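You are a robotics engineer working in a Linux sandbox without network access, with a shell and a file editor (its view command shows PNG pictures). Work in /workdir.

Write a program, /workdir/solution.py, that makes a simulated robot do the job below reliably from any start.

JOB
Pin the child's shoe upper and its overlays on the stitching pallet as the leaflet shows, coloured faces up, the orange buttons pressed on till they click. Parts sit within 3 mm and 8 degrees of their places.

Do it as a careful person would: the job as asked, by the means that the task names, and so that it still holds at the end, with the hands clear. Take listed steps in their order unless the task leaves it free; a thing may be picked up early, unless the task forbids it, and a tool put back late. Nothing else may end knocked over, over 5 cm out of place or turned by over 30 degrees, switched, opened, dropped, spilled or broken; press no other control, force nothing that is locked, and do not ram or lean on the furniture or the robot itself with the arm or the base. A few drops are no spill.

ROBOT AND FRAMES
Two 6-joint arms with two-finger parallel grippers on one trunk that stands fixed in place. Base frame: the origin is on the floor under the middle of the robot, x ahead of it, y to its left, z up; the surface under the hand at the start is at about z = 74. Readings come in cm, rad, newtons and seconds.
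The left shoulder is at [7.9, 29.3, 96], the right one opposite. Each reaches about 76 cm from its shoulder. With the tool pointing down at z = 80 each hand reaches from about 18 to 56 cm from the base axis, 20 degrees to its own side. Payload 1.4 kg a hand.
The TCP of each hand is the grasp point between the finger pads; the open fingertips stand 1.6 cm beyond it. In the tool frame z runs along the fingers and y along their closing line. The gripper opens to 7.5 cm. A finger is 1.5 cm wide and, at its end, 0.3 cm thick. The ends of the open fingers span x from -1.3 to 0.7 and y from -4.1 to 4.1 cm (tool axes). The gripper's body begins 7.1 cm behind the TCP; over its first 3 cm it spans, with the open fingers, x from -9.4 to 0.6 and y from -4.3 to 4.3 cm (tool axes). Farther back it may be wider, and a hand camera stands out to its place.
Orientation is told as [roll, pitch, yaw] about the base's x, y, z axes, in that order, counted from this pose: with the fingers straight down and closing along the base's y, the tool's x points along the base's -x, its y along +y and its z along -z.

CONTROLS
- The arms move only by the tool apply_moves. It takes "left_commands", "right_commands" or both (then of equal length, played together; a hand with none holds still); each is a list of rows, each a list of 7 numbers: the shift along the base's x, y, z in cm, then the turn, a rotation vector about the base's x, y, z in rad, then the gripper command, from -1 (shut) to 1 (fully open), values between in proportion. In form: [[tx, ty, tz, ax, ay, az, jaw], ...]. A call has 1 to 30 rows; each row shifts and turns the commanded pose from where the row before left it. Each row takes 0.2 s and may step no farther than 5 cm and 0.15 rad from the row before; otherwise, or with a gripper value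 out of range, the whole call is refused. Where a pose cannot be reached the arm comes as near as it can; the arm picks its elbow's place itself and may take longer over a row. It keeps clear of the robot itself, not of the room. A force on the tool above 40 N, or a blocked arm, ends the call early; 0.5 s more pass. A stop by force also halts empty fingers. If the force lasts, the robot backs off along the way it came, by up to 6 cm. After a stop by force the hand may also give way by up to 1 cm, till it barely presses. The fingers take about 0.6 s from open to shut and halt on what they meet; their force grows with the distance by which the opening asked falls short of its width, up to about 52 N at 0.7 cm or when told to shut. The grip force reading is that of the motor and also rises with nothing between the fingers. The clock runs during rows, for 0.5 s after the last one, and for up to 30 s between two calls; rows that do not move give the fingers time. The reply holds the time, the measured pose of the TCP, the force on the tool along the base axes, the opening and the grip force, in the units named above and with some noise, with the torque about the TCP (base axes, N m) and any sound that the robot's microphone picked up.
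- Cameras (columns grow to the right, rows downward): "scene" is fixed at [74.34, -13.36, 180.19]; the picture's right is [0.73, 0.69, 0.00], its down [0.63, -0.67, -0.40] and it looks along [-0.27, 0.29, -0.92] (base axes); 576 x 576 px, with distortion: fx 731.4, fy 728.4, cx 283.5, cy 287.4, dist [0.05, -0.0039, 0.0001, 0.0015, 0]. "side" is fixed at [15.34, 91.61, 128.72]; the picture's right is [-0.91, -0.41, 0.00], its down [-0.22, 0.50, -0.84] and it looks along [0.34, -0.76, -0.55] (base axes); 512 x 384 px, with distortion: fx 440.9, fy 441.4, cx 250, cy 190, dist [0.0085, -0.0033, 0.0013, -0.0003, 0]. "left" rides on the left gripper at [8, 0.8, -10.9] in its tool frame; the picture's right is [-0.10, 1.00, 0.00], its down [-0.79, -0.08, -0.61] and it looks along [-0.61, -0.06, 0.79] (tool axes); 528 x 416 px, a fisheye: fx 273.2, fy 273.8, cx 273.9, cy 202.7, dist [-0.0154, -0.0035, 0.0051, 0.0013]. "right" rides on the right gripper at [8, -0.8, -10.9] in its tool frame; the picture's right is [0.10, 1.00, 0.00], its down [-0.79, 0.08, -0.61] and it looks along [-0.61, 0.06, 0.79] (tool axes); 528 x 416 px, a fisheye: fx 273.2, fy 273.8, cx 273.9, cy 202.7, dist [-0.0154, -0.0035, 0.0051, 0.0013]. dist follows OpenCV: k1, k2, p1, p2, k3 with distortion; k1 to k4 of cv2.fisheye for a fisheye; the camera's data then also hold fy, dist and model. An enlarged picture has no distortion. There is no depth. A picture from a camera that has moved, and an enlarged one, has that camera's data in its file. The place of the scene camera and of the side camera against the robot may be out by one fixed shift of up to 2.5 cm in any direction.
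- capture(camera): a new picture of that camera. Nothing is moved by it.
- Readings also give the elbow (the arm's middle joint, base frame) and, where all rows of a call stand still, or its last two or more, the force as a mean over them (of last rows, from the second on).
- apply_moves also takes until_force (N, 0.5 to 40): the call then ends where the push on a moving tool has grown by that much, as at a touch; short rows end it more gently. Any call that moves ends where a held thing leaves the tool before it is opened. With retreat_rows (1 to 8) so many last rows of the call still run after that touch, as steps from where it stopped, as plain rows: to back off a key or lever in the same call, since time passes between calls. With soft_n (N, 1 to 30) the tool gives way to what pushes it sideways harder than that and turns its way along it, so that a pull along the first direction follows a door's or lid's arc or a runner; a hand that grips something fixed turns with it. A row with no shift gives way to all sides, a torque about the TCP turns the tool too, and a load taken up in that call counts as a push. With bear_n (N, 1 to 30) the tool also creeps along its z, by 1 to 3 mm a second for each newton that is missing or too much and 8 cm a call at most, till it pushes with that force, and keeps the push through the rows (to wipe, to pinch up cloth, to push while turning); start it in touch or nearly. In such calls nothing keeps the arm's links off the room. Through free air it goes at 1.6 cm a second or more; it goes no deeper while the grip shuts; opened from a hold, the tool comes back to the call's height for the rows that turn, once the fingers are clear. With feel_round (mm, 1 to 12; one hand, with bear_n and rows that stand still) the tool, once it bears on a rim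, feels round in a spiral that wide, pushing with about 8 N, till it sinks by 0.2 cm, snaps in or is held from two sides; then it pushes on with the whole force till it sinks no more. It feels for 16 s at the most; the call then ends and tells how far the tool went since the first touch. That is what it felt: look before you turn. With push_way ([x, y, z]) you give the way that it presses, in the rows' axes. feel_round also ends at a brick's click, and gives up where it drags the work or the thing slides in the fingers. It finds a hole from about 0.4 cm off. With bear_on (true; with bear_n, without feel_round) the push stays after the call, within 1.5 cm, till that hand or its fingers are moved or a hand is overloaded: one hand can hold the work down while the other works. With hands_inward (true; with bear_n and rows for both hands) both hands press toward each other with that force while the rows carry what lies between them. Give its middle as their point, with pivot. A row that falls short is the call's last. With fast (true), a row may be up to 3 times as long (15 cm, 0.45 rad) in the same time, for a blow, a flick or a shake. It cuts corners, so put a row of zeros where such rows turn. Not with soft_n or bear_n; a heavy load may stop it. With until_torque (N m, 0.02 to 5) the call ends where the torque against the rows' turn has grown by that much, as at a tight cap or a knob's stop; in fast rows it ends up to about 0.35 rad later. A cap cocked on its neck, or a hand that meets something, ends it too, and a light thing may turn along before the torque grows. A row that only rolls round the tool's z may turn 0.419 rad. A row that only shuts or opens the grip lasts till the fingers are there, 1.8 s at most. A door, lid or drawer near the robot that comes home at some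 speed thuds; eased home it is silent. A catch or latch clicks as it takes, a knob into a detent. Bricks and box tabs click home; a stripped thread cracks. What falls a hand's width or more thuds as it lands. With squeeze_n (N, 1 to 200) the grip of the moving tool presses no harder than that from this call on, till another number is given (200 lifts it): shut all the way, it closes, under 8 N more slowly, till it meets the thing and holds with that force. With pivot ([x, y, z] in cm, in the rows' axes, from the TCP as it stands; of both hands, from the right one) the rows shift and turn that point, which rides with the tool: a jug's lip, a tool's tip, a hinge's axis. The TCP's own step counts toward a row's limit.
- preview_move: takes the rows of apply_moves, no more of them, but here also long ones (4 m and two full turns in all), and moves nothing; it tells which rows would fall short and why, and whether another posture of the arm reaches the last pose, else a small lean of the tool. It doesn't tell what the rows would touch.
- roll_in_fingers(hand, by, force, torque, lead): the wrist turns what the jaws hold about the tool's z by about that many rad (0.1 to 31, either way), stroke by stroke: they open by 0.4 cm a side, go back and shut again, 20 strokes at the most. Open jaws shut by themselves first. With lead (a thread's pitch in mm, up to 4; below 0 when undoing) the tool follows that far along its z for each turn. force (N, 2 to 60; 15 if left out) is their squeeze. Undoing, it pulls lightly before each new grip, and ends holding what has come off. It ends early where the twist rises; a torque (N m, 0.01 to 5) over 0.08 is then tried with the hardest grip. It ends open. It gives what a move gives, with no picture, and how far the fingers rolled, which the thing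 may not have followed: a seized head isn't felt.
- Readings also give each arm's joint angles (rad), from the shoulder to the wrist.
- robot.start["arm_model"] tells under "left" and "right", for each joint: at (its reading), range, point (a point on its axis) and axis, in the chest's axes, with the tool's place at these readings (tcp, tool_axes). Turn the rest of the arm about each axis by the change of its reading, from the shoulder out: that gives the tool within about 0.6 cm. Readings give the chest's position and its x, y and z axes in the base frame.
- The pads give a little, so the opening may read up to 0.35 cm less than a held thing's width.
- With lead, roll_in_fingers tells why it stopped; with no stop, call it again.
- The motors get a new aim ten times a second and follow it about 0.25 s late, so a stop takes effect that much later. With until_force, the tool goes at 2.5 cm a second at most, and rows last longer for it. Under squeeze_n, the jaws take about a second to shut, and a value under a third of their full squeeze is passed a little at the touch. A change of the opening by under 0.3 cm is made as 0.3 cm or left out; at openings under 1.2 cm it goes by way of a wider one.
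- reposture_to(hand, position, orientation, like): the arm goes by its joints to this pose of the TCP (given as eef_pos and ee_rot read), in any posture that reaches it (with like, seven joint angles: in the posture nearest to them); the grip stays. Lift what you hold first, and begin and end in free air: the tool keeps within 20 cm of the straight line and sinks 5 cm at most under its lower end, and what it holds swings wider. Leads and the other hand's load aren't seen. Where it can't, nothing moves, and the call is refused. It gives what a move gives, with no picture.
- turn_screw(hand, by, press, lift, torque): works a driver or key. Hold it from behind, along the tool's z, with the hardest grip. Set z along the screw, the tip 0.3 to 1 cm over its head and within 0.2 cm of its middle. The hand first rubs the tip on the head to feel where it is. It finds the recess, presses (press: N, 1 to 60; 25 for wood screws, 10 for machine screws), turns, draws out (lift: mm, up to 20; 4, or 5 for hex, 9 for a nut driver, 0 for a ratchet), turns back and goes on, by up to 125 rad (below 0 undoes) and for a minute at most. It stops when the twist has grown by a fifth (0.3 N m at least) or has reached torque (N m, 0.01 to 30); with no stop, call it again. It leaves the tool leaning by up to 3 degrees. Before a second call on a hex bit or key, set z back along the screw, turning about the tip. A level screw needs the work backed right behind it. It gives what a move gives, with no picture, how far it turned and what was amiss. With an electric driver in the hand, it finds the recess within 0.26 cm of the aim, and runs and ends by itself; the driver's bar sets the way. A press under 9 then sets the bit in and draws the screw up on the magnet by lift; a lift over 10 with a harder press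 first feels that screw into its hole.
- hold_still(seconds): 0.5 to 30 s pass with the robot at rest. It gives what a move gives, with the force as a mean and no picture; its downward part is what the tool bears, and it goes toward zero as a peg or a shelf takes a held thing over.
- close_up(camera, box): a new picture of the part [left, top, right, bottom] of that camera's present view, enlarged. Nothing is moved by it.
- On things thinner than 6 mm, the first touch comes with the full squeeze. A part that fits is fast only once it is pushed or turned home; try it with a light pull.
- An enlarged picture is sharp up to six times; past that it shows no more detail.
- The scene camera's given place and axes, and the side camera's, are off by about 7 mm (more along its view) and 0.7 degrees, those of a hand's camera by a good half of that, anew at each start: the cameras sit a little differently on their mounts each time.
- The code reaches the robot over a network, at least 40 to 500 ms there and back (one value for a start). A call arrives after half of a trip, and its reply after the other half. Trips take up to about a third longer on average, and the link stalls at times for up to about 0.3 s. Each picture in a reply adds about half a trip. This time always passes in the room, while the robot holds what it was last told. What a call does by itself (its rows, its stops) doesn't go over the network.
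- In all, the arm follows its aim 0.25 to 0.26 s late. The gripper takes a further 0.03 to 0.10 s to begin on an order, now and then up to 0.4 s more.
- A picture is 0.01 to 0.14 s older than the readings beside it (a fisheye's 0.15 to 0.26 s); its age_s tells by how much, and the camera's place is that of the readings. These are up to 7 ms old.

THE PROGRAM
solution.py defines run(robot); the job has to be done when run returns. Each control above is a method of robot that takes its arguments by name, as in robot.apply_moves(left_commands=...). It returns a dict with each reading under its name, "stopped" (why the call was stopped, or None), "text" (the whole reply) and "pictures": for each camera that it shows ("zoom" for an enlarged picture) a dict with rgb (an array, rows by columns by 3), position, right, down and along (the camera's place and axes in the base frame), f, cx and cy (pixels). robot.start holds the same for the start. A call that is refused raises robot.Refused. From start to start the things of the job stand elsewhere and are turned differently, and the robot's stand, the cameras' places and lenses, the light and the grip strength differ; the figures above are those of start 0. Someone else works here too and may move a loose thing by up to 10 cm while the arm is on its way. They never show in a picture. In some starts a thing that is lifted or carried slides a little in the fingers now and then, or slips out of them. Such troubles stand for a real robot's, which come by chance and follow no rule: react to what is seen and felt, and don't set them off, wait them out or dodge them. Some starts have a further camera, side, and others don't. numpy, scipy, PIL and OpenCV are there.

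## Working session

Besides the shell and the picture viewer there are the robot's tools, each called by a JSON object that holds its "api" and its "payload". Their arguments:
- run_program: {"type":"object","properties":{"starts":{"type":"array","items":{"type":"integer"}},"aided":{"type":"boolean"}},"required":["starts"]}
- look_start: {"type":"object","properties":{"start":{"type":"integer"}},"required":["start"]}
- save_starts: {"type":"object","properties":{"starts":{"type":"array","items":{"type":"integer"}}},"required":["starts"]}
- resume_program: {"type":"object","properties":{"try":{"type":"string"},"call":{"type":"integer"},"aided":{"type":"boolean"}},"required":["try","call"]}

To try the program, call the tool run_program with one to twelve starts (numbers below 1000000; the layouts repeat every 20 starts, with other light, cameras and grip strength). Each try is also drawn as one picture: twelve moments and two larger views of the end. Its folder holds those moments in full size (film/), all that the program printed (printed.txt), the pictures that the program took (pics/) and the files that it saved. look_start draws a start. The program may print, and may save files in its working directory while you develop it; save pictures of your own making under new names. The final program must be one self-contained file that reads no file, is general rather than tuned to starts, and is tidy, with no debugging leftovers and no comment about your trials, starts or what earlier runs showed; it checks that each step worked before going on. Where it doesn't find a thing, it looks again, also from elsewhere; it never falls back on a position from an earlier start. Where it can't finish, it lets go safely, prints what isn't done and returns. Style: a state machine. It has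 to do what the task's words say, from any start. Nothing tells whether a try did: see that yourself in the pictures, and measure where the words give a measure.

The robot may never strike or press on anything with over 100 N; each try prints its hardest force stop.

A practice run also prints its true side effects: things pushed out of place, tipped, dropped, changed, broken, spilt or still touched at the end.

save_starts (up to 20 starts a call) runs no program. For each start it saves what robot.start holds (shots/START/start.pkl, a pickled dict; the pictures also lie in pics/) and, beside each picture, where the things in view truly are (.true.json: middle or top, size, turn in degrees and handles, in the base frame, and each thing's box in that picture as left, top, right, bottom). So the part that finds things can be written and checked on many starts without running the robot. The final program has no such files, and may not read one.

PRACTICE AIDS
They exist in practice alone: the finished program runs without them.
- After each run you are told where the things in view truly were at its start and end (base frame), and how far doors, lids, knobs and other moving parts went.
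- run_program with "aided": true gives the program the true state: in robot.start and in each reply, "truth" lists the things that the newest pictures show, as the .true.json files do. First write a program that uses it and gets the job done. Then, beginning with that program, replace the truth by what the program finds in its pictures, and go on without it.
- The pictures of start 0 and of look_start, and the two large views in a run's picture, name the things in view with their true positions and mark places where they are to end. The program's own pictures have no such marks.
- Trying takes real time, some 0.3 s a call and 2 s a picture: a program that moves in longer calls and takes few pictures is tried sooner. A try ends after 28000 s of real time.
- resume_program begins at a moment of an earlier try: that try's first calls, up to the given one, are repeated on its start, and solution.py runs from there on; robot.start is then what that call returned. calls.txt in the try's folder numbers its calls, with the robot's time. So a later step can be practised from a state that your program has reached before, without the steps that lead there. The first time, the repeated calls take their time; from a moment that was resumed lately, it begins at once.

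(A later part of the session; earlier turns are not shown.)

{"api": "run_program", "payload": {"starts": [212,213,214,215,216,217,218,219,230,237,232,234]}}

```text
start 212: the program ran to its end; ended at 1217 s after 710 calls; force stops 0; side effects: none; picture: runs/018_start212/film.png
truly, at the start (base frame, cm): stitching pallet middle [54.0, 12.5, 75.2], turned 95.0 degrees; mesh vamp middle [52.0, 40.6, 75.9], turned -97.0 degrees; toe cap middle [58.6, -13.9, 75.7], turned -89.0 degrees; eyestay middle [45.4, -14.2, 75.7], turned 1.0 degrees; side panel middle [51.0, -9.7, 75.7], turned 91.0 degrees; eyestay middle [40.4, -14.3, 75.7], turned 1.0 degrees; side panel middle [51.2, -18.5, 75.7], turned -89.0 degrees; clamp button middle [31.4, 13.5, 74.6], turned -23.0 degrees; clamp button middle [32.5, 21.0, 74.6], turned -78.0 degrees; clamp button middle [37.4, 18.2, 74.6], turned 88.0 degrees; thumb screw middle [38.0, -51.8, 77.3], turned -90.0 degrees; last thimble middle [38.0, -46.2, 77.3], turned -90.0 degrees; parts block middle [38.0, -49.0, 76.1], turned -90.0 degrees; last stand middle [52.5, -49.0, 75.7], turned -180.0 degrees; last forepart middle [45.5, -69.2, 76.2], turned -86.0 degrees; last heel middle [40.5, -29.0, 77.0], turned -98.0 degrees
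truly, at the end (base frame, cm): stitching pallet middle [54.1, 12.5, 75.2], turned 95.0 degrees; mesh vamp middle [53.6, 12.5, 75.2], turned 95.0 degrees; toe cap middle [59.8, 13.1, 75.5], turned 95.0 degrees; eyestay middle [51.1, 9.4, 75.5], turned 91.0 degrees; side panel middle [48.7, 18.6, 75.5], turned 87.0 degrees; eyestay middle [50.6, 15.0, 75.5], turned 100.0 degrees; side panel middle [49.8, 5.5, 75.5], turned -77.0 degrees; clamp button middle [61.2, 13.1, 76.3], turned 56.0 degrees; clamp button middle [48.7, 19.6, 76.3], turned 62.0 degrees; clamp button middle [50.1, 4.4, 76.3], turned 131.0 degrees; thumb screw middle [38.0, -51.8, 77.3], turned -90.0 degrees; parts block middle [38.0, -49.0, 76.1], turned -90.0 degrees; last thimble middle [38.0, -46.2, 77.3], turned -90.0 degrees; short stud middle [42.5, 58.4, 75.8], turned -90.0 degrees; last forepart middle [45.5, -69.2, 76.2], turned -86.0 degrees; cleat middle [47.5, 58.4, 75.7], turned -90.0 degrees

start 213: the program ran to its end; ended at 1005 s after 698 calls; force stops 0; side effects: none; picture: runs/018_start213/film.png
truly, at the start (base frame, cm): stitching pallet middle [52.3, 1.2, 75.2], turned -85.0 degrees; mesh vamp middle [54.9, 28.8, 75.9], turned -84.0 degrees; toe cap middle [63.5, -21.9, 75.7], turned -86.0 degrees; eyestay middle [50.3, -22.8, 75.7], turned 4.0 degrees; side panel middle [55.7, -18.0, 75.7], turned 94.0 degrees; eyestay middle [45.3, -23.1, 75.7], turned 4.0 degrees; side panel middle [56.3, -26.8, 75.7], turned -86.0 degrees; clamp button middle [35.4, 12.6, 74.6], turned 169.0 degrees; clamp button middle [35.3, 3.4, 74.6], turned -51.0 degrees; clamp button middle [38.4, 22.5, 74.6], turned -91.0 degrees; last heel middle [45.5, -39.0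, 77.0], turned -98.0 degrees; overlay board middle [54.8, -22.5, 74.8], turned -86.0 degrees; instep block middle [59.3, -39.1, 75.3], turned -84.0 degrees; vamp rest middle [54.4, 28.7, 74.8], turned -84.0 degrees; last thimble middle [43.0, -56.2, 77.3], turned -90.0 degrees; parts block middle [43.0, -59.0, 76.1], turned -90.0 degrees
truly, at the end (base frame, cm): stitching pallet middle [52.3, 1.2, 75.2], turned -85.0 degrees; mesh vamp middle [52.7, 1.3, 75.2], turned -85.0 degrees; toe cap middle [46.6, 0.6, 75.5], turned -85.0 degrees; eyestay middle [55.4, 4.4, 75.5], turned -89.0 degrees; side panel middle [56.5, 8.3, 75.5], turned 103.0 degrees; eyestay middle [55.8, -1.3, 75.5], turned -81.0 degrees; side panel middle [57.8, -4.8, 75.5], turned -93.0 degrees; clamp button middle [56.2, 9.3, 76.3], turned 99.0 degrees; clamp button middle [57.6, -5.9, 76.3], turned -31.0 degrees; clamp button middle [45.1, 0.6, 76.3], turned -100.0 degrees; last thimble middle [43.0, -56.2, 77.3], turned -90.0 degrees; thumb screw middle [43.0, -61.8, 77.3], turned -90.0 degrees; short stud middle [42.5, 53.6, 75.8], turned -90.0 degrees; parts block middle [43.0, -59.0, 76.1], turned -90.0 degrees; cleat middle [42.5, 48.4, 75.7], turned -90.0 degrees; last heel middle [45.5, -39.0, 77.0], turned -98.0 degrees

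start 214: the program ran to its end; ended at 951 s after 688 calls; force stops 0; side effects: none; picture: runs/018_start214/film.png
truly, at the start (base frame, cm): stitching pallet middle [48.3, 11.6, 75.2], turned -91.0 degrees; mesh vamp middle [47.9, 38.3, 75.9], turned -63.0 degrees; toe cap middle [53.6, -11.4, 75.7], turned -91.0 degrees; eyestay middle [40.4, -11.3, 75.7], turned -1.0 degrees; side panel middle [46.1, -7.0, 75.7], turned 89.0 degrees; eyestay middle [35.4, -11.2, 75.7], turned -1.0 degrees; side panel middle [46.0, -15.8, 75.7], turned -91.0 degrees; clamp button middle [32.5, 11.8, 74.6], turned 67.0 degrees; clamp button middle [26.0, 5.0, 74.6], turned 34.0 degrees; clamp button middle [26.7, 30.0, 74.6], turned 4.0 degrees; last heel middle [35.5, -29.0, 77.0], turned -98.0 degrees; overlay board middle [44.9, -11.3, 74.8], turned -91.0 degrees; instep block middle [49.3, -29.1, 75.3], turned -84.0 degrees; last thimble middle [33.0, -46.2, 77.3], turned -90.0 degrees; parts block middle [33.0, -49.0, 76.1], turned -90.0 degrees; thumb screw middle [33.0, -51.8, 77.3], turned -90.0 degrees
truly, at the end (base frame, cm): stitching pallet middle [48.3, 11.6, 75.2], turned -91.0 degrees; mesh vamp middle [48.7, 11.5, 75.2], turned -91.0 degrees; toe cap middle [42.6, 11.7, 75.5], turned -91.0 degrees; eyestay middle [51.7, 14.3, 75.5], turned 85.0 degrees; side panel middle [53.2, 18.1, 75.5], turned 97.0 degrees; eyestay middle [51.6, 8.8, 75.5], turned 93.0 degrees; side panel middle [52.9, 4.9, 75.5], turned -99.0 degrees; clamp button middle [52.8, 3.8, 76.3], turned 109.0 degrees; clamp button middle [41.1, 11.7, 76.3], turned 47.0 degrees; clamp button middle [53.1, 19.1, 76.3], turned -158.0 degrees; thumb screw middle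 [33.0, -51.8, 77.3], turned -90.0 degrees; cleat middle [32.5, 58.4, 75.7], turned -90.0 degrees; last thimble middle [33.0, -46.2, 77.3], turned -90.0 degrees; parts block middle [33.0, -49.0, 76.1], turned -90.0 degrees; short stud middle [32.5, 63.6, 75.8], turned -90.0 degrees; short stud middle [37.5, 58.4, 75.8], turned -90.0 degrees

start 215: the program ran to its end; ended at 1059 s after 620 calls; force stops 0; side effects: none; picture: runs/018_start215/film.png
truly, at the start (base frame, cm): stitching pallet middle [52.4, 11.7, 75.2], turned -94.0 degrees; mesh vamp middle [53.8, 38.3, 75.9], turned -85.0 degrees; toe cap middle [60.5, -12.3, 75.7], turned -89.0 degrees; eyestay middle [47.3, -12.7, 75.7], turned 1.0 degrees; side panel middle [52.9, -8.1, 75.7], turned 91.0 degrees; eyestay middle [42.3, -12.8, 75.7], turned 1.0 degrees; side panel middle [53.1, -16.9, 75.7], turned -89.0 degrees; clamp button middle [32.2, -8.4, 74.6], turned 8.0 degrees; clamp button middle [36.9, 29.9, 74.6], turned -171.0 degrees; clamp button middle [32.8, -1.1, 74.6], turned -90.0 degrees; thumb screw middle [38.0, -51.8, 77.3], turned -90.0 degrees; last thimble middle [38.0, -46.2, 77.3], turned -90.0 degrees; parts block middle [38.0, -49.0, 76.1], turned -90.0 degrees; last heel middle [40.5, -29.0, 77.0], turned -98.0 degrees; vamp rest middle [53.3, 38.3, 74.8], turned -85.0 degrees; last stand middle [52.5, -49.0, 75.7], turned -180.0 degrees
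truly, at the end (base frame, cm): stitching pallet middle [52.4, 11.7, 75.2], turned -94.0 degrees; mesh vamp middle [53.0, 11.7, 75.2], turned -94.0 degrees; toe cap middle [46.7, 12.2, 75.5], turned -94.0 degrees; eyestay middle [55.6, 8.8, 75.5], turned 90.0 degrees; side panel middle [56.8, 4.9, 75.5], turned -103.0 degrees; eyestay middle [56.0, 14.3, 75.5], turned 81.0 degrees; side panel middle [57.8, 17.9, 75.5], turned 93.0 degrees; clamp button middle [56.5, 3.8, 76.3], turned -9.0 degrees; clamp button middle [45.2, 12.3, 76.3], turned 169.0 degrees; clamp button middle [57.6, 19.0, 76.3], turned -80.0 degrees; thumb screw middle [38.0, -51.8, 77.3], turned -90.0 degrees; parts block middle [38.0, -49.0, 76.1], turned -90.0 degrees; last thimble middle [38.0, -46.2, 77.3], turned -90.0 degrees; last forepart middle [45.5, -69.3, 76.2], turned -86.0 degrees

start 216: the program ran to its end; ended at 1109 s after 780 calls; force stops 0; side effects: none; picture: runs/018_start216/film.png
truly, at the start (base frame, cm): stitching pallet middle [53.4, 11.3, 75.2], turned -92.0 degrees; mesh vamp middle [46.3, 39.2, 75.9], turned -74.0 degrees; toe cap middle [59.8, -12.1, 75.7], turned -85.0 degrees; eyestay middle [46.6, -13.3, 75.7], turned 5.0 degrees; side panel middle [51.9, -8.4, 75.7], turned 95.0 degrees; eyestay middle [41.6, -13.8, 75.7], turned 5.0 degrees; side panel middle [52.7, -17.2, 75.7], turned -85.0 degrees; clamp button middle [37.3, 19.1, 74.6], turned 85.0 degrees; clamp button middle [36.9, 9.6, 74.6], turned 173.0 degrees; clamp button middle [38.5, 23.5, 74.6], turned 11.0 degrees; thumb screw middle [43.0, -51.8, 77.3], turned -90.0 degrees; last thimble middle [43.0, -46.2, 77.3], turned -90.0 degrees; parts block middle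 [43.0, -49.0, 76.1], turned -90.0 degrees; last heel middle [45.5, -29.0, 77.0], turned -98.0 degrees; last stand middle [57.5, -49.0, 75.7], turned -180.0 degrees; vamp rest middle [45.8, 39.1, 74.8], turned -74.0 degrees
truly, at the end (base frame, cm): stitching pallet middle [53.4, 11.3, 75.2], turned -92.0 degrees; mesh vamp middle [54.0, 11.2, 75.2], turned -92.0 degrees; toe cap middle [47.7, 11.4, 75.5], turned -91.0 degrees; eyestay middle [56.7, 8.4, 75.5], turned 92.0 degrees; side panel middle [58.0, 4.6, 75.5], turned -100.0 degrees; eyestay middle [56.9, 13.9, 75.5], turned 84.0 degrees; side panel middle [58.6, 17.6, 75.5], turned 96.0 degrees; clamp button middle [46.2, 11.5, 76.3], turned 5.0 degrees; clamp button middle [58.4, 18.7, 76.3], turned -147.0 degrees; clamp button middle [57.8, 3.5, 76.3], turned 40.0 degrees; thumb screw middle [43.0, -51.8, 77.3], turned -90.0 degrees; cleat middle [42.5, 58.4, 75.7], turned -90.0 degrees; short stud middle [42.5, 63.6, 75.8], turned -90.0 degrees; last thimble middle [43.0, -46.2, 77.3], turned -90.0 degrees; parts block middle [43.0, -49.0, 76.1], turned -90.0 degrees; short stud middle [47.5, 58.4, 75.8], turned -90.0 degrees

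start 217: the program ran to its end; ended at 1923 s after 1018 calls; force stops 0; side effects: none; picture: runs/018_start217/film.png
truly, at the start (base frame, cm): stitching pallet middle [54.0, 7.0, 75.2], turned -90.0 degrees; mesh vamp middle [55.5, 35.7, 75.9], turned -83.0 degrees; toe cap middle [62.1, -15.2, 75.7], turned -83.0 degrees; eyestay middle [49.0, -16.7, 75.7], turned 7.0 degrees; side panel middle [54.1, -11.7, 75.7], turned 97.0 degrees; eyestay middle [44.0, -17.3, 75.7], turned 7.0 degrees; side panel middle [55.1, -20.4, 75.7], turned -83.0 degrees; clamp button middle [37.4, 11.0, 74.6], turned -39.0 degrees; clamp button middle [36.8, 22.6, 74.6], turned 85.0 degrees; clamp button middle [69.4, -1.8, 74.6], turned 66.0 degrees; last thimble middle [43.0, -51.2, 77.3], turned -90.0 degrees; thumb screw middle [43.0, -56.8, 77.3], turned -90.0 degrees; parts block middle [43.0, -54.0, 76.1], turned -90.0 degrees; last heel middle [45.5, -34.0, 77.0], turned -98.0 degrees; last stand middle [57.5, -54.0, 75.7], turned -180.0 degrees; vamp rest middle [55.0, 35.6, 74.8], turned -83.0 degrees
truly, at the end (base frame, cm): stitching pallet middle [54.0, 7.0, 75.2], turned -90.0 degrees; mesh vamp middle [54.5, 7.0, 75.2], turned -90.0 degrees; toe cap middle [48.3, 7.0, 75.5], turned -90.0 degrees; eyestay middle [57.4, 9.8, 75.5], turned 86.0 degrees; side panel middle [58.9, 13.6, 75.5], turned 98.0 degrees; eyestay middle [57.3, 4.2, 75.5], turned 94.0 degrees; side panel middle [58.7, 0.5, 75.5], turned -98.0 degrees; clamp button middle [58.7, 14.7, 76.3], turned 7.0 degrees; clamp button middle [46.8, 7.0, 76.3], turned 128.0 degrees; clamp button middle [58.7, -0.6, 76.3], turned 35.0 degrees; thumb screw middle [43.0, -56.8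, 77.3], turned -90.0 degrees; short stud middle [42.5, 58.6, 75.8], turned -90.0 degrees; cleat middle [42.5, 53.4, 75.7], turned -90.0 degrees; last thimble middle [43.0, -51.2, 77.3], turned -90.0 degrees; parts block middle [43.0, -54.0, 76.1], turned -90.0 degrees; short stud middle [47.5, 53.4, 75.8], turned -90.0 degrees
lay was stopped: stopped in row 9 (right hand): the held thing left the tool; the commanded pose is now the measured one

start 218: the program ran to its end; ended at 808 s after 548 calls; force stops 0; side effects: none; picture: runs/018_start218/film.png
truly, at the start (base frame, cm): stitching pallet middle [41.0, 21.9, 75.2], turned -87.0 degrees; mesh vamp middle [44.6, 49.7, 75.9], turned -90.0 degrees; toe cap middle [55.6, -3.4, 75.7], turned -93.0 degrees; eyestay middle [42.4, -2.7, 75.7], turned -3.0 degrees; side panel middle [48.3, 1.4, 75.7], turned 87.0 degrees; eyestay middle [37.4, -2.4, 75.7], turned -3.0 degrees; side panel middle [47.8, -7.4, 75.7], turned -93.0 degrees; clamp button middle [31.7, 43.0, 74.6], turned 64.0 degrees; clamp button middle [29.1, 50.1, 74.6], turned -66.0 degrees; clamp button middle [28.8, 1.2, 74.6], turned -91.0 degrees; thumb screw middle [33.0, -41.8, 77.3], turned -90.0 degrees; last thimble middle [33.0, -36.2, 77.3], turned -90.0 degrees; parts block middle [33.0, -39.0, 76.1], turned -90.0 degrees; last stand middle [47.5, -39.0, 75.7], turned -180.0 degrees; last heel middle [35.5, -19.0, 77.0], turned -98.0 degrees; last forepart middle [40.5, -59.2, 76.2], turned -86.0 degrees
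truly, at the end (base frame, cm): stitching pallet middle [41.0, 21.9, 75.2], turned -87.0 degrees; mesh vamp middle [41.5, 21.9, 75.2], turned -86.0 degrees; toe cap middle [35.2, 21.4, 75.5], turned -87.0 degrees; eyestay middle [44.5, 19.3, 75.5], turned 98.0 degrees; side panel middle [45.4, 28.7, 75.5], turned 102.0 degrees; eyestay middle [44.2, 24.9, 75.5], turned 90.0 degrees; side panel middle [46.2, 15.7, 75.5], turned -95.0 degrees; clamp button middle [46.1, 14.5, 76.3], turned 53.0 degrees; clamp button middle [33.8, 21.4, 76.3], turned -105.0 degrees; clamp button middle [45.2, 29.8, 76.3], turned -101.0 degrees; cleat middle [32.5, 68.4, 75.7], turned -90.0 degrees; thumb screw middle [33.0, -41.8, 77.3], turned -90.0 degrees; short stud middle [32.5, 73.6, 75.8], turned -90.0 degrees; short stud middle [37.5, 68.4, 75.8], turned -90.0 degrees; parts block middle [33.0, -39.0, 76.1], turned -90.0 degrees; last forepart middle [40.5, -59.2, 76.2], turned -86.0 degrees

start 219: the program ran to its end; ended at 1199 s after 693 calls; force stops 0; side effects: none; picture: runs/018_start219/film.png
truly, at the start (base frame, cm): stitching pallet middle [53.9, 17.5, 75.2], turned -90.0 degrees; mesh vamp middle [42.2, 41.9, 75.9], turned -87.0 degrees; toe cap middle [61.5, -6.4, 75.7], turned -80.0 degrees; eyestay middle [48.4, -8.6, 75.7], turned 10.0 degrees; side panel middle [53.3, -3.3, 75.7], turned 100.0 degrees; eyestay middle [43.5, -9.4, 75.7], turned 10.0 degrees; side panel middle [54.8, -12.0, 75.7], turned -80.0 degrees; clamp button middle [51.5, 46.4, 74.6], turned -62.0 degrees; clamp button middle [33.9, 10.2, 74.6], turned -6.0 degrees; clamp button middle [36.1, 20.2, 74.6], turned 24.0 degrees; last heel middle [45.5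, -24.0, 77.0], turned -98.0 degrees; overlay board middle [52.9, -7.8, 74.8], turned -80.0 degrees; vamp rest middle [41.7, 41.9, 74.8], turned -87.0 degrees; last thimble middle [43.0, -41.2, 77.3], turned -90.0 degrees; instep block middle [59.3, -24.1, 75.3], turned -84.0 degrees; parts block middle [43.0, -44.0, 76.1], turned -90.0 degrees
truly, at the end (base frame, cm): stitching pallet middle [53.9, 17.5, 75.2], turned -90.0 degrees; mesh vamp middle [54.4, 17.4, 75.2], turned -90.0 degrees; toe cap middle [48.2, 17.4, 75.5], turned -90.0 degrees; eyestay middle [57.2, 20.3, 75.5], turned 86.0 degrees; side panel middle [58.7, 24.1, 75.5], turned 97.0 degrees; eyestay middle [57.2, 14.6, 75.5], turned 95.0 degrees; side panel middle [58.7, 10.9, 75.5], turned -98.0 degrees; clamp button middle [58.6, 25.1, 76.3], turned -139.0 degrees; clamp button middle [46.7, 17.5, 76.3], turned -50.0 degrees; clamp button middle [58.5, 9.8, 76.3], turned -84.0 degrees; thumb screw middle [43.0, -46.8, 77.3], turned -90.0 degrees; cleat middle [42.5, 63.4, 75.7], turned -90.0 degrees; short stud middle [42.5, 68.6, 75.8], turned -90.0 degrees; parts block middle [43.0, -44.0, 76.1], turned -90.0 degrees; last thimble middle [43.0, -41.2, 77.3], turned -90.0 degrees; vamp rest middle [41.7, 41.9, 74.8], turned -87.0 degrees

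start 230: the program ran to its end; ended at 963 s after 630 calls; force stops 0; side effects: none; picture: runs/018_start230/film.png
truly, at the start (base frame, cm): stitching pallet middle [45.8, 11.0, 75.2], turned -91.0 degrees; mesh vamp middle [47.3, 40.5, 75.9], turned -95.0 degrees; toe cap middle [61.6, -11.4, 75.7], turned -84.0 degrees; eyestay middle [48.4, -12.7, 75.7], turned 6.0 degrees; side panel middle [53.6, -7.8, 75.7], turned 96.0 degrees; eyestay middle [43.4, -13.2, 75.7], turned 6.0 degrees; side panel middle [54.5, -16.5, 75.7], turned -84.0 degrees; clamp button middle [35.3, 26.5, 74.6], turned 23.0 degrees; clamp button middle [33.1, 36.7, 74.6], turned -45.0 degrees; clamp button middle [32.7, -16.0, 74.6], turned -56.0 degrees; last thimble middle [38.0, -46.2, 77.3], turned -90.0 degrees; thumb screw middle [38.0, -51.8, 77.3], turned -90.0 degrees; parts block middle [38.0, -49.0, 76.1], turned -90.0 degrees; last heel middle [40.5, -29.0, 77.0], turned -98.0 degrees; last stand middle [52.5, -49.0, 75.7], turned -180.0 degrees; vamp rest middle [46.8, 40.6, 74.8], turned -95.0 degrees
truly, at the end (base frame, cm): stitching pallet middle [45.8, 11.0, 75.2], turned -91.0 degrees; mesh vamp middle [46.3, 11.0, 75.2], turned -90.0 degrees; toe cap middle [40.0, 11.0, 75.5], turned -90.0 degrees; eyestay middle [49.1, 8.2, 75.5], turned -86.0 degrees; side panel middle [50.7, 17.6, 75.5], turned 97.0 degrees; eyestay middle [49.1, 13.8, 75.5], turned 85.0 degrees; side panel middle [50.6, 4.5, 75.5], turned -98.0 degrees; clamp button middle [38.6, 11.1, 76.3], turned -111.0 degrees; clamp button middle [50.5, 18.6, 76.3], turned 178.0 degrees; clamp button middle [50.4, 3.3, 76.3], turned -41.0 degrees; thumb screw middle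 [38.0, -51.8, 77.3], turned -90.0 degrees; cleat middle [37.5, 58.4, 75.7], turned -90.0 degrees; last thimble middle [38.0, -46.2, 77.3], turned -90.0 degrees; short stud middle [37.5, 63.6, 75.8], turned -90.0 degrees; parts block middle [38.0, -49.0, 76.1], turned -90.0 degrees; short stud middle [42.5, 58.4, 75.8], turned -90.0 degrees

start 237: the program ran to its end; ended at 1414 s after 847 calls; force stops 0; side effects: none; picture: runs/018_start237/film.png
truly, at the start (base frame, cm): stitching pallet middle [54.0, 7.0, 75.2], turned -90.0 degrees; mesh vamp middle [55.5, 35.6, 75.9], turned -83.0 degrees; toe cap middle [62.1, -15.2, 75.7], turned -83.0 degrees; eyestay middle [48.9, -16.7, 75.7], turned 7.0 degrees; side panel middle [54.1, -11.7, 75.7], turned 97.0 degrees; eyestay middle [44.0, -17.3, 75.7], turned 7.0 degrees; side panel middle [55.1, -20.4, 75.7], turned -83.0 degrees; clamp button middle [37.5, 10.9, 74.6], turned -39.0 degrees; clamp button middle [36.9, 22.6, 74.6], turned 85.0 degrees; clamp button middle [69.4, -1.8, 74.6], turned 66.0 degrees; last thimble middle [43.0, -51.2, 77.3], turned -90.0 degrees; thumb screw middle [43.0, -56.8, 77.3], turned -90.0 degrees; parts block middle [43.0, -54.0, 76.1], turned -90.0 degrees; last heel middle [45.5, -34.0, 77.0], turned -98.0 degrees; cleat middle [42.5, 53.4, 75.7], turned -90.0 degrees; short stud middle [42.5, 58.6, 75.8], turned -90.0 degrees
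truly, at the end (base frame, cm): stitching pallet middle [54.0, 7.0, 75.2], turned -90.0 degrees; mesh vamp middle [54.4, 7.1, 75.2], turned -90.0 degrees; toe cap middle [48.1, 7.1, 75.5], turned -90.0 degrees; eyestay middle [57.2, 9.9, 75.5], turned 86.0 degrees; side panel middle [58.7, 13.7, 75.5], turned 98.0 degrees; eyestay middle [57.2, 4.3, 75.5], turned 94.0 degrees; side panel middle [58.7, 0.6, 75.5], turned -98.0 degrees; clamp button middle [58.6, 14.7, 76.3], turned 8.0 degrees; clamp button middle [46.8, 7.0, 76.3], turned 98.0 degrees; clamp button middle [58.6, -0.6, 76.3], turned 66.0 degrees; thumb screw middle [43.0, -56.8, 77.3], turned -90.0 degrees; short stud middle [42.5, 58.6, 75.8], turned -90.0 degrees; cleat middle [42.5, 53.4, 75.7], turned -90.0 degrees; last thimble middle [43.0, -51.2, 77.3], turned -90.0 degrees; parts block middle [43.0, -54.0, 76.1], turned -90.0 degrees; cleat middle [47.5, 58.6, 75.7], turned -90.0 degrees

start 232: the program ran to its end; ended at 1171 s after 692 calls; force stops 0; side effects: none; picture: runs/018_start232/film.png
truly, at the start (base frame, cm): stitching pallet middle [54.0, 12.5, 75.2], turned 95.0 degrees; mesh vamp middle [52.0, 40.6, 75.9], turned -97.0 degrees; toe cap middle [58.6, -13.9, 75.7], turned -89.0 degrees; eyestay middle [45.4, -14.2, 75.7], turned 1.0 degrees; side panel middle [51.0, -9.7, 75.7], turned 91.0 degrees; eyestay middle [40.4, -14.3, 75.7], turned 1.0 degrees; side panel middle [51.2, -18.5, 75.7], turned -89.0 degrees; clamp button middle [31.4, 13.5, 74.6], turned -23.0 degrees; clamp button middle [32.5, 21.0, 74.6], turned -78.0 degrees; clamp button middle [37.4, 18.2, 74.6], turned 88.0 degrees; thumb screw middle [38.0, -51.8, 77.3],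 turned -90.0 degrees; last thimble middle [38.0, -46.2, 77.3], turned -90.0 degrees; parts block middle [38.0, -49.0, 76.1], turned -90.0 degrees; last heel middle [40.5, -29.0, 77.0], turned -98.0 degrees; last stand middle [52.5, -49.0, 75.7], turned -180.0 degrees; last forepart middle [45.5, -69.2, 76.2], turned -86.0 degrees
truly, at the end (base frame, cm): stitching pallet middle [54.1, 12.5, 75.2], turned 95.0 degrees; mesh vamp middle [53.6, 12.4, 75.2], turned 95.0 degrees; toe cap middle [59.8, 13.0, 75.5], turned 95.0 degrees; eyestay middle [51.1, 9.4, 75.5], turned 91.0 degrees; side panel middle [48.6, 18.6, 75.5], turned 87.0 degrees; eyestay middle [50.5, 15.0, 75.5], turned 99.0 degrees; side panel middle [49.9, 5.4, 75.5], turned -77.0 degrees; clamp button middle [61.2, 13.1, 76.3], turned 53.0 degrees; clamp button middle [50.2, 4.4, 76.3], turned -29.0 degrees; clamp button middle [48.7, 19.6, 76.3], turned -134.0 degrees; thumb screw middle [38.0, -51.8, 77.3], turned -90.0 degrees; cleat middle [37.5, 58.4, 75.7], turned -90.0 degrees; last thimble middle [38.0, -46.2, 77.3], turned -90.0 degrees; short stud middle [37.5, 63.6, 75.8], turned -90.0 degrees; parts block middle [38.0, -49.0, 76.1], turned -90.0 degrees; short stud middle [42.5, 58.4, 75.8], turned -90.0 degrees

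start 234: the program ran to its end; ended at 1159 s after 743 calls; force stops 0; side effects: none; picture: runs/018_start234/film.png
truly, at the start (base frame, cm): stitching pallet middle [48.3, 11.6, 75.2], turned -91.0 degrees; mesh vamp middle [47.9, 38.3, 75.9], turned -63.0 degrees; toe cap middle [53.6, -11.4, 75.7], turned -91.0 degrees; eyestay middle [40.4, -11.3, 75.7], turned -1.0 degrees; side panel middle [46.1, -7.0, 75.7], turned 89.0 degrees; eyestay middle [35.4, -11.2, 75.7], turned -1.0 degrees; side panel middle [46.0, -15.8, 75.7], turned -91.0 degrees; clamp button middle [32.5, 11.8, 74.6], turned 67.0 degrees; clamp button middle [26.0, 5.0, 74.6], turned 34.0 degrees; clamp button middle [26.7, 30.0, 74.6], turned 4.0 degrees; last heel middle [35.5, -29.0, 77.0], turned -98.0 degrees; overlay board middle [44.9, -11.3, 74.8], turned -91.0 degrees; instep block middle [49.3, -29.1, 75.3], turned -84.0 degrees; vamp rest middle [47.5, 38.1, 74.8], turned -63.0 degrees; last thimble middle [33.0, -46.2, 77.3], turned -90.0 degrees; parts block middle [33.0, -49.0, 76.1], turned -90.0 degrees
truly, at the end (base frame, cm): stitching pallet middle [48.3, 11.6, 75.2], turned -91.0 degrees; mesh vamp middle [48.8, 11.5, 75.2], turned -91.0 degrees; toe cap middle [42.5, 11.6, 75.5], turned -91.0 degrees; eyestay middle [51.6, 8.7, 75.5], turned 93.0 degrees; side panel middle [53.2, 18.1, 75.5], turned 97.0 degrees; eyestay middle [51.7, 14.3, 75.5], turned 85.0 degrees; side panel middle [53.1, 5.0, 75.5], turned -99.0 degrees; clamp button middle [52.8, 3.8, 76.3], turned 108.0 degrees; clamp button middle [41.1, 11.7, 76.3], turned 47.0 degrees; clamp button middle [53.1, 19.1, 76.3], turned -130.0 degrees; thumb screw middle [33.0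, -51.8, 77.3], turned -90.0 degrees; cleat middle [32.5, 58.4, 75.7], turned -90.0 degrees; short stud middle [32.5, 63.6, 75.8], turned -90.0 degrees; last thimble middle [33.0, -46.2, 77.3], turned -90.0 degrees; parts block middle [33.0, -49.0, 76.1], turned -90.0 degrees; short stud middle [37.5, 58.4, 75.8], turned -90.0 degrees
bring was stopped: stopped in row 11 (right hand): the held thing left the tool; the commanded pose is now the measured one
```

```bash
cd /workdir; cat tools/build.sh; wc -l src/*.py; grep -n "say(" src/*.py | wc -l; cat src/dev.py
```

```text
#!/bin/bash
cd /workdir; cat src/kin.py src/vision.py src/shapes.py src/hand.py src/plan.py src/job.py src/dev.py "$@" > solution.py; python3 -m py_compile solution.py && python3 -c "exec(open('solution.py').read())"
    68 src/dev.py
    37 src/exp_base.py
   224 src/hand.py
   555 src/job.py
   151 src/kin.py
   168 src/plan.py
   145 src/shapes.py
    33 src/shapes_old.py
   494 src/vision.py
   336 src/vision_old.py
  2211 total
28


import pickle, time, traceback, io, zlib, base64
np.set_printoptions(precision=2, suppress=True, linewidth=200)
DEV = {"log": [], "t": 0.0, "lines": [], "hook": None, "states": [], "job": None, "base": 0, "resume": None, "until": None}
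KINDS = [PALLET, VAMP, TOE_CAP, EYESTAY, PANEL, BUTTON]
class _P(pickle.Pickler):
    def persistent_id(s, o):
        if isinstance(o, Kind): return KINDS.index(o)
        if isinstance(o, Recorder): return "robot"
    def reducer_override(s, o):
        if type(o) is View: return (_make, ('View',), dict(o.__dict__, rgb=None))
        if type(o) in (Job, Hand, Camera, Chain, Hold, LevelHold, TippingHold, BareTable): return (_make, (type(o).__name__,), o.__dict__)
        if o is _make: return (eval, ("__import__('builtins')._dev_make",))
        return NotImplemented
def _make(name): return object.__new__(globals()[name])
import builtins; builtins._dev_make = _make
def dump_job(job):
    j = copy.copy(job)
    f = io.BytesIO(); _P(f).dump(j); return zlib.compress(f.getvalue())
def load_job(b, robot):
    u = pickle.Unpickler(io.BytesIO(zlib.decompress(b))); u.persistent_load = lambda k: robot if k == "robot" else KINDS[k]
    j = u.load()
    for h in j.hands:
        if h.name + "_ee_rot" in robot.start: h.note(robot.start)
    return j
class Done(BaseException): pass
def say(*a, fit=None):
    line = "%3d %5.1f " % (DEV["base"] + len(DEV["log"]), DEV["t"]) + " ".join(str(x) for x in a)
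    DEV["lines"].append(line)
    if len(a) == 1 and DEV["job"] and hasattr(Job, str(a[0])):
        try: DEV["states"].append((DEV["base"] + len(DEV["log"]), a[0], dump_job(DEV["job"])))
        except Exception as e: DEV["lines"].append("nodump %r" % e)
    if DEV["hook"]: DEV["hook"](line, fit)
    if len(DEV["log"]) > DEV.get("most", 1300) and "Traceback" not in line: print("dev: call cap"); raise Done()
    if DEV["until"] and DEV["until"](line): raise Done()
class Recorder:
    def __init__(s, robot):
        s._r = robot; s.Refused = robot.Refused; s.start = robot.start
        DEV["start"] = s._pack(robot.start)
    def _pack(s, r):
        r = dict(r)
        r["pictures"] = {k: dict(p, rgb=cv2.imencode(".jpg", p["rgb"][..., ::-1], [cv2.IMWRITE_JPEG_QUALITY, 97, cv2.IMWRITE_JPEG_SAMPLING_FACTOR, cv2.IMWRITE_JPEG_SAMPLING_FACTOR_444])[1]) for k, p in r.get("pictures", {}).items()}
        return r
    def __getattr__(s, name):
        def call(**k):
            r = getattr(s._r, name)(**k)
            DEV["t"] = r.get("t", DEV["t"]); DEV["log"].append((name, k, s._pack(r)))
            return r
        return call
def run(robot):
    try:
        rec = Recorder(robot)
        if DEV["resume"]:
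            DEV["base"], state, blob = DEV["resume"]
            job = DEV["job"] = load_job(base64.b64decode(blob), rec)
            job.run(getattr(job, state))
        else:
            job = DEV["job"] = Job(rec)
            job.run(job.begin_part)
    except Done:
        pass
    except Exception:
        traceback.print_exc(); say(traceback.format_exc(), "")
    finally:
        pickle.dump((DEV["start"], DEV["log"]), open("rec.pkl", "wb"))
        pickle.dump(DEV["states"], open("states.pkl", "wb"))
        open("trace.txt", "w").write("\n".join(DEV["lines"]) + "\n")
```

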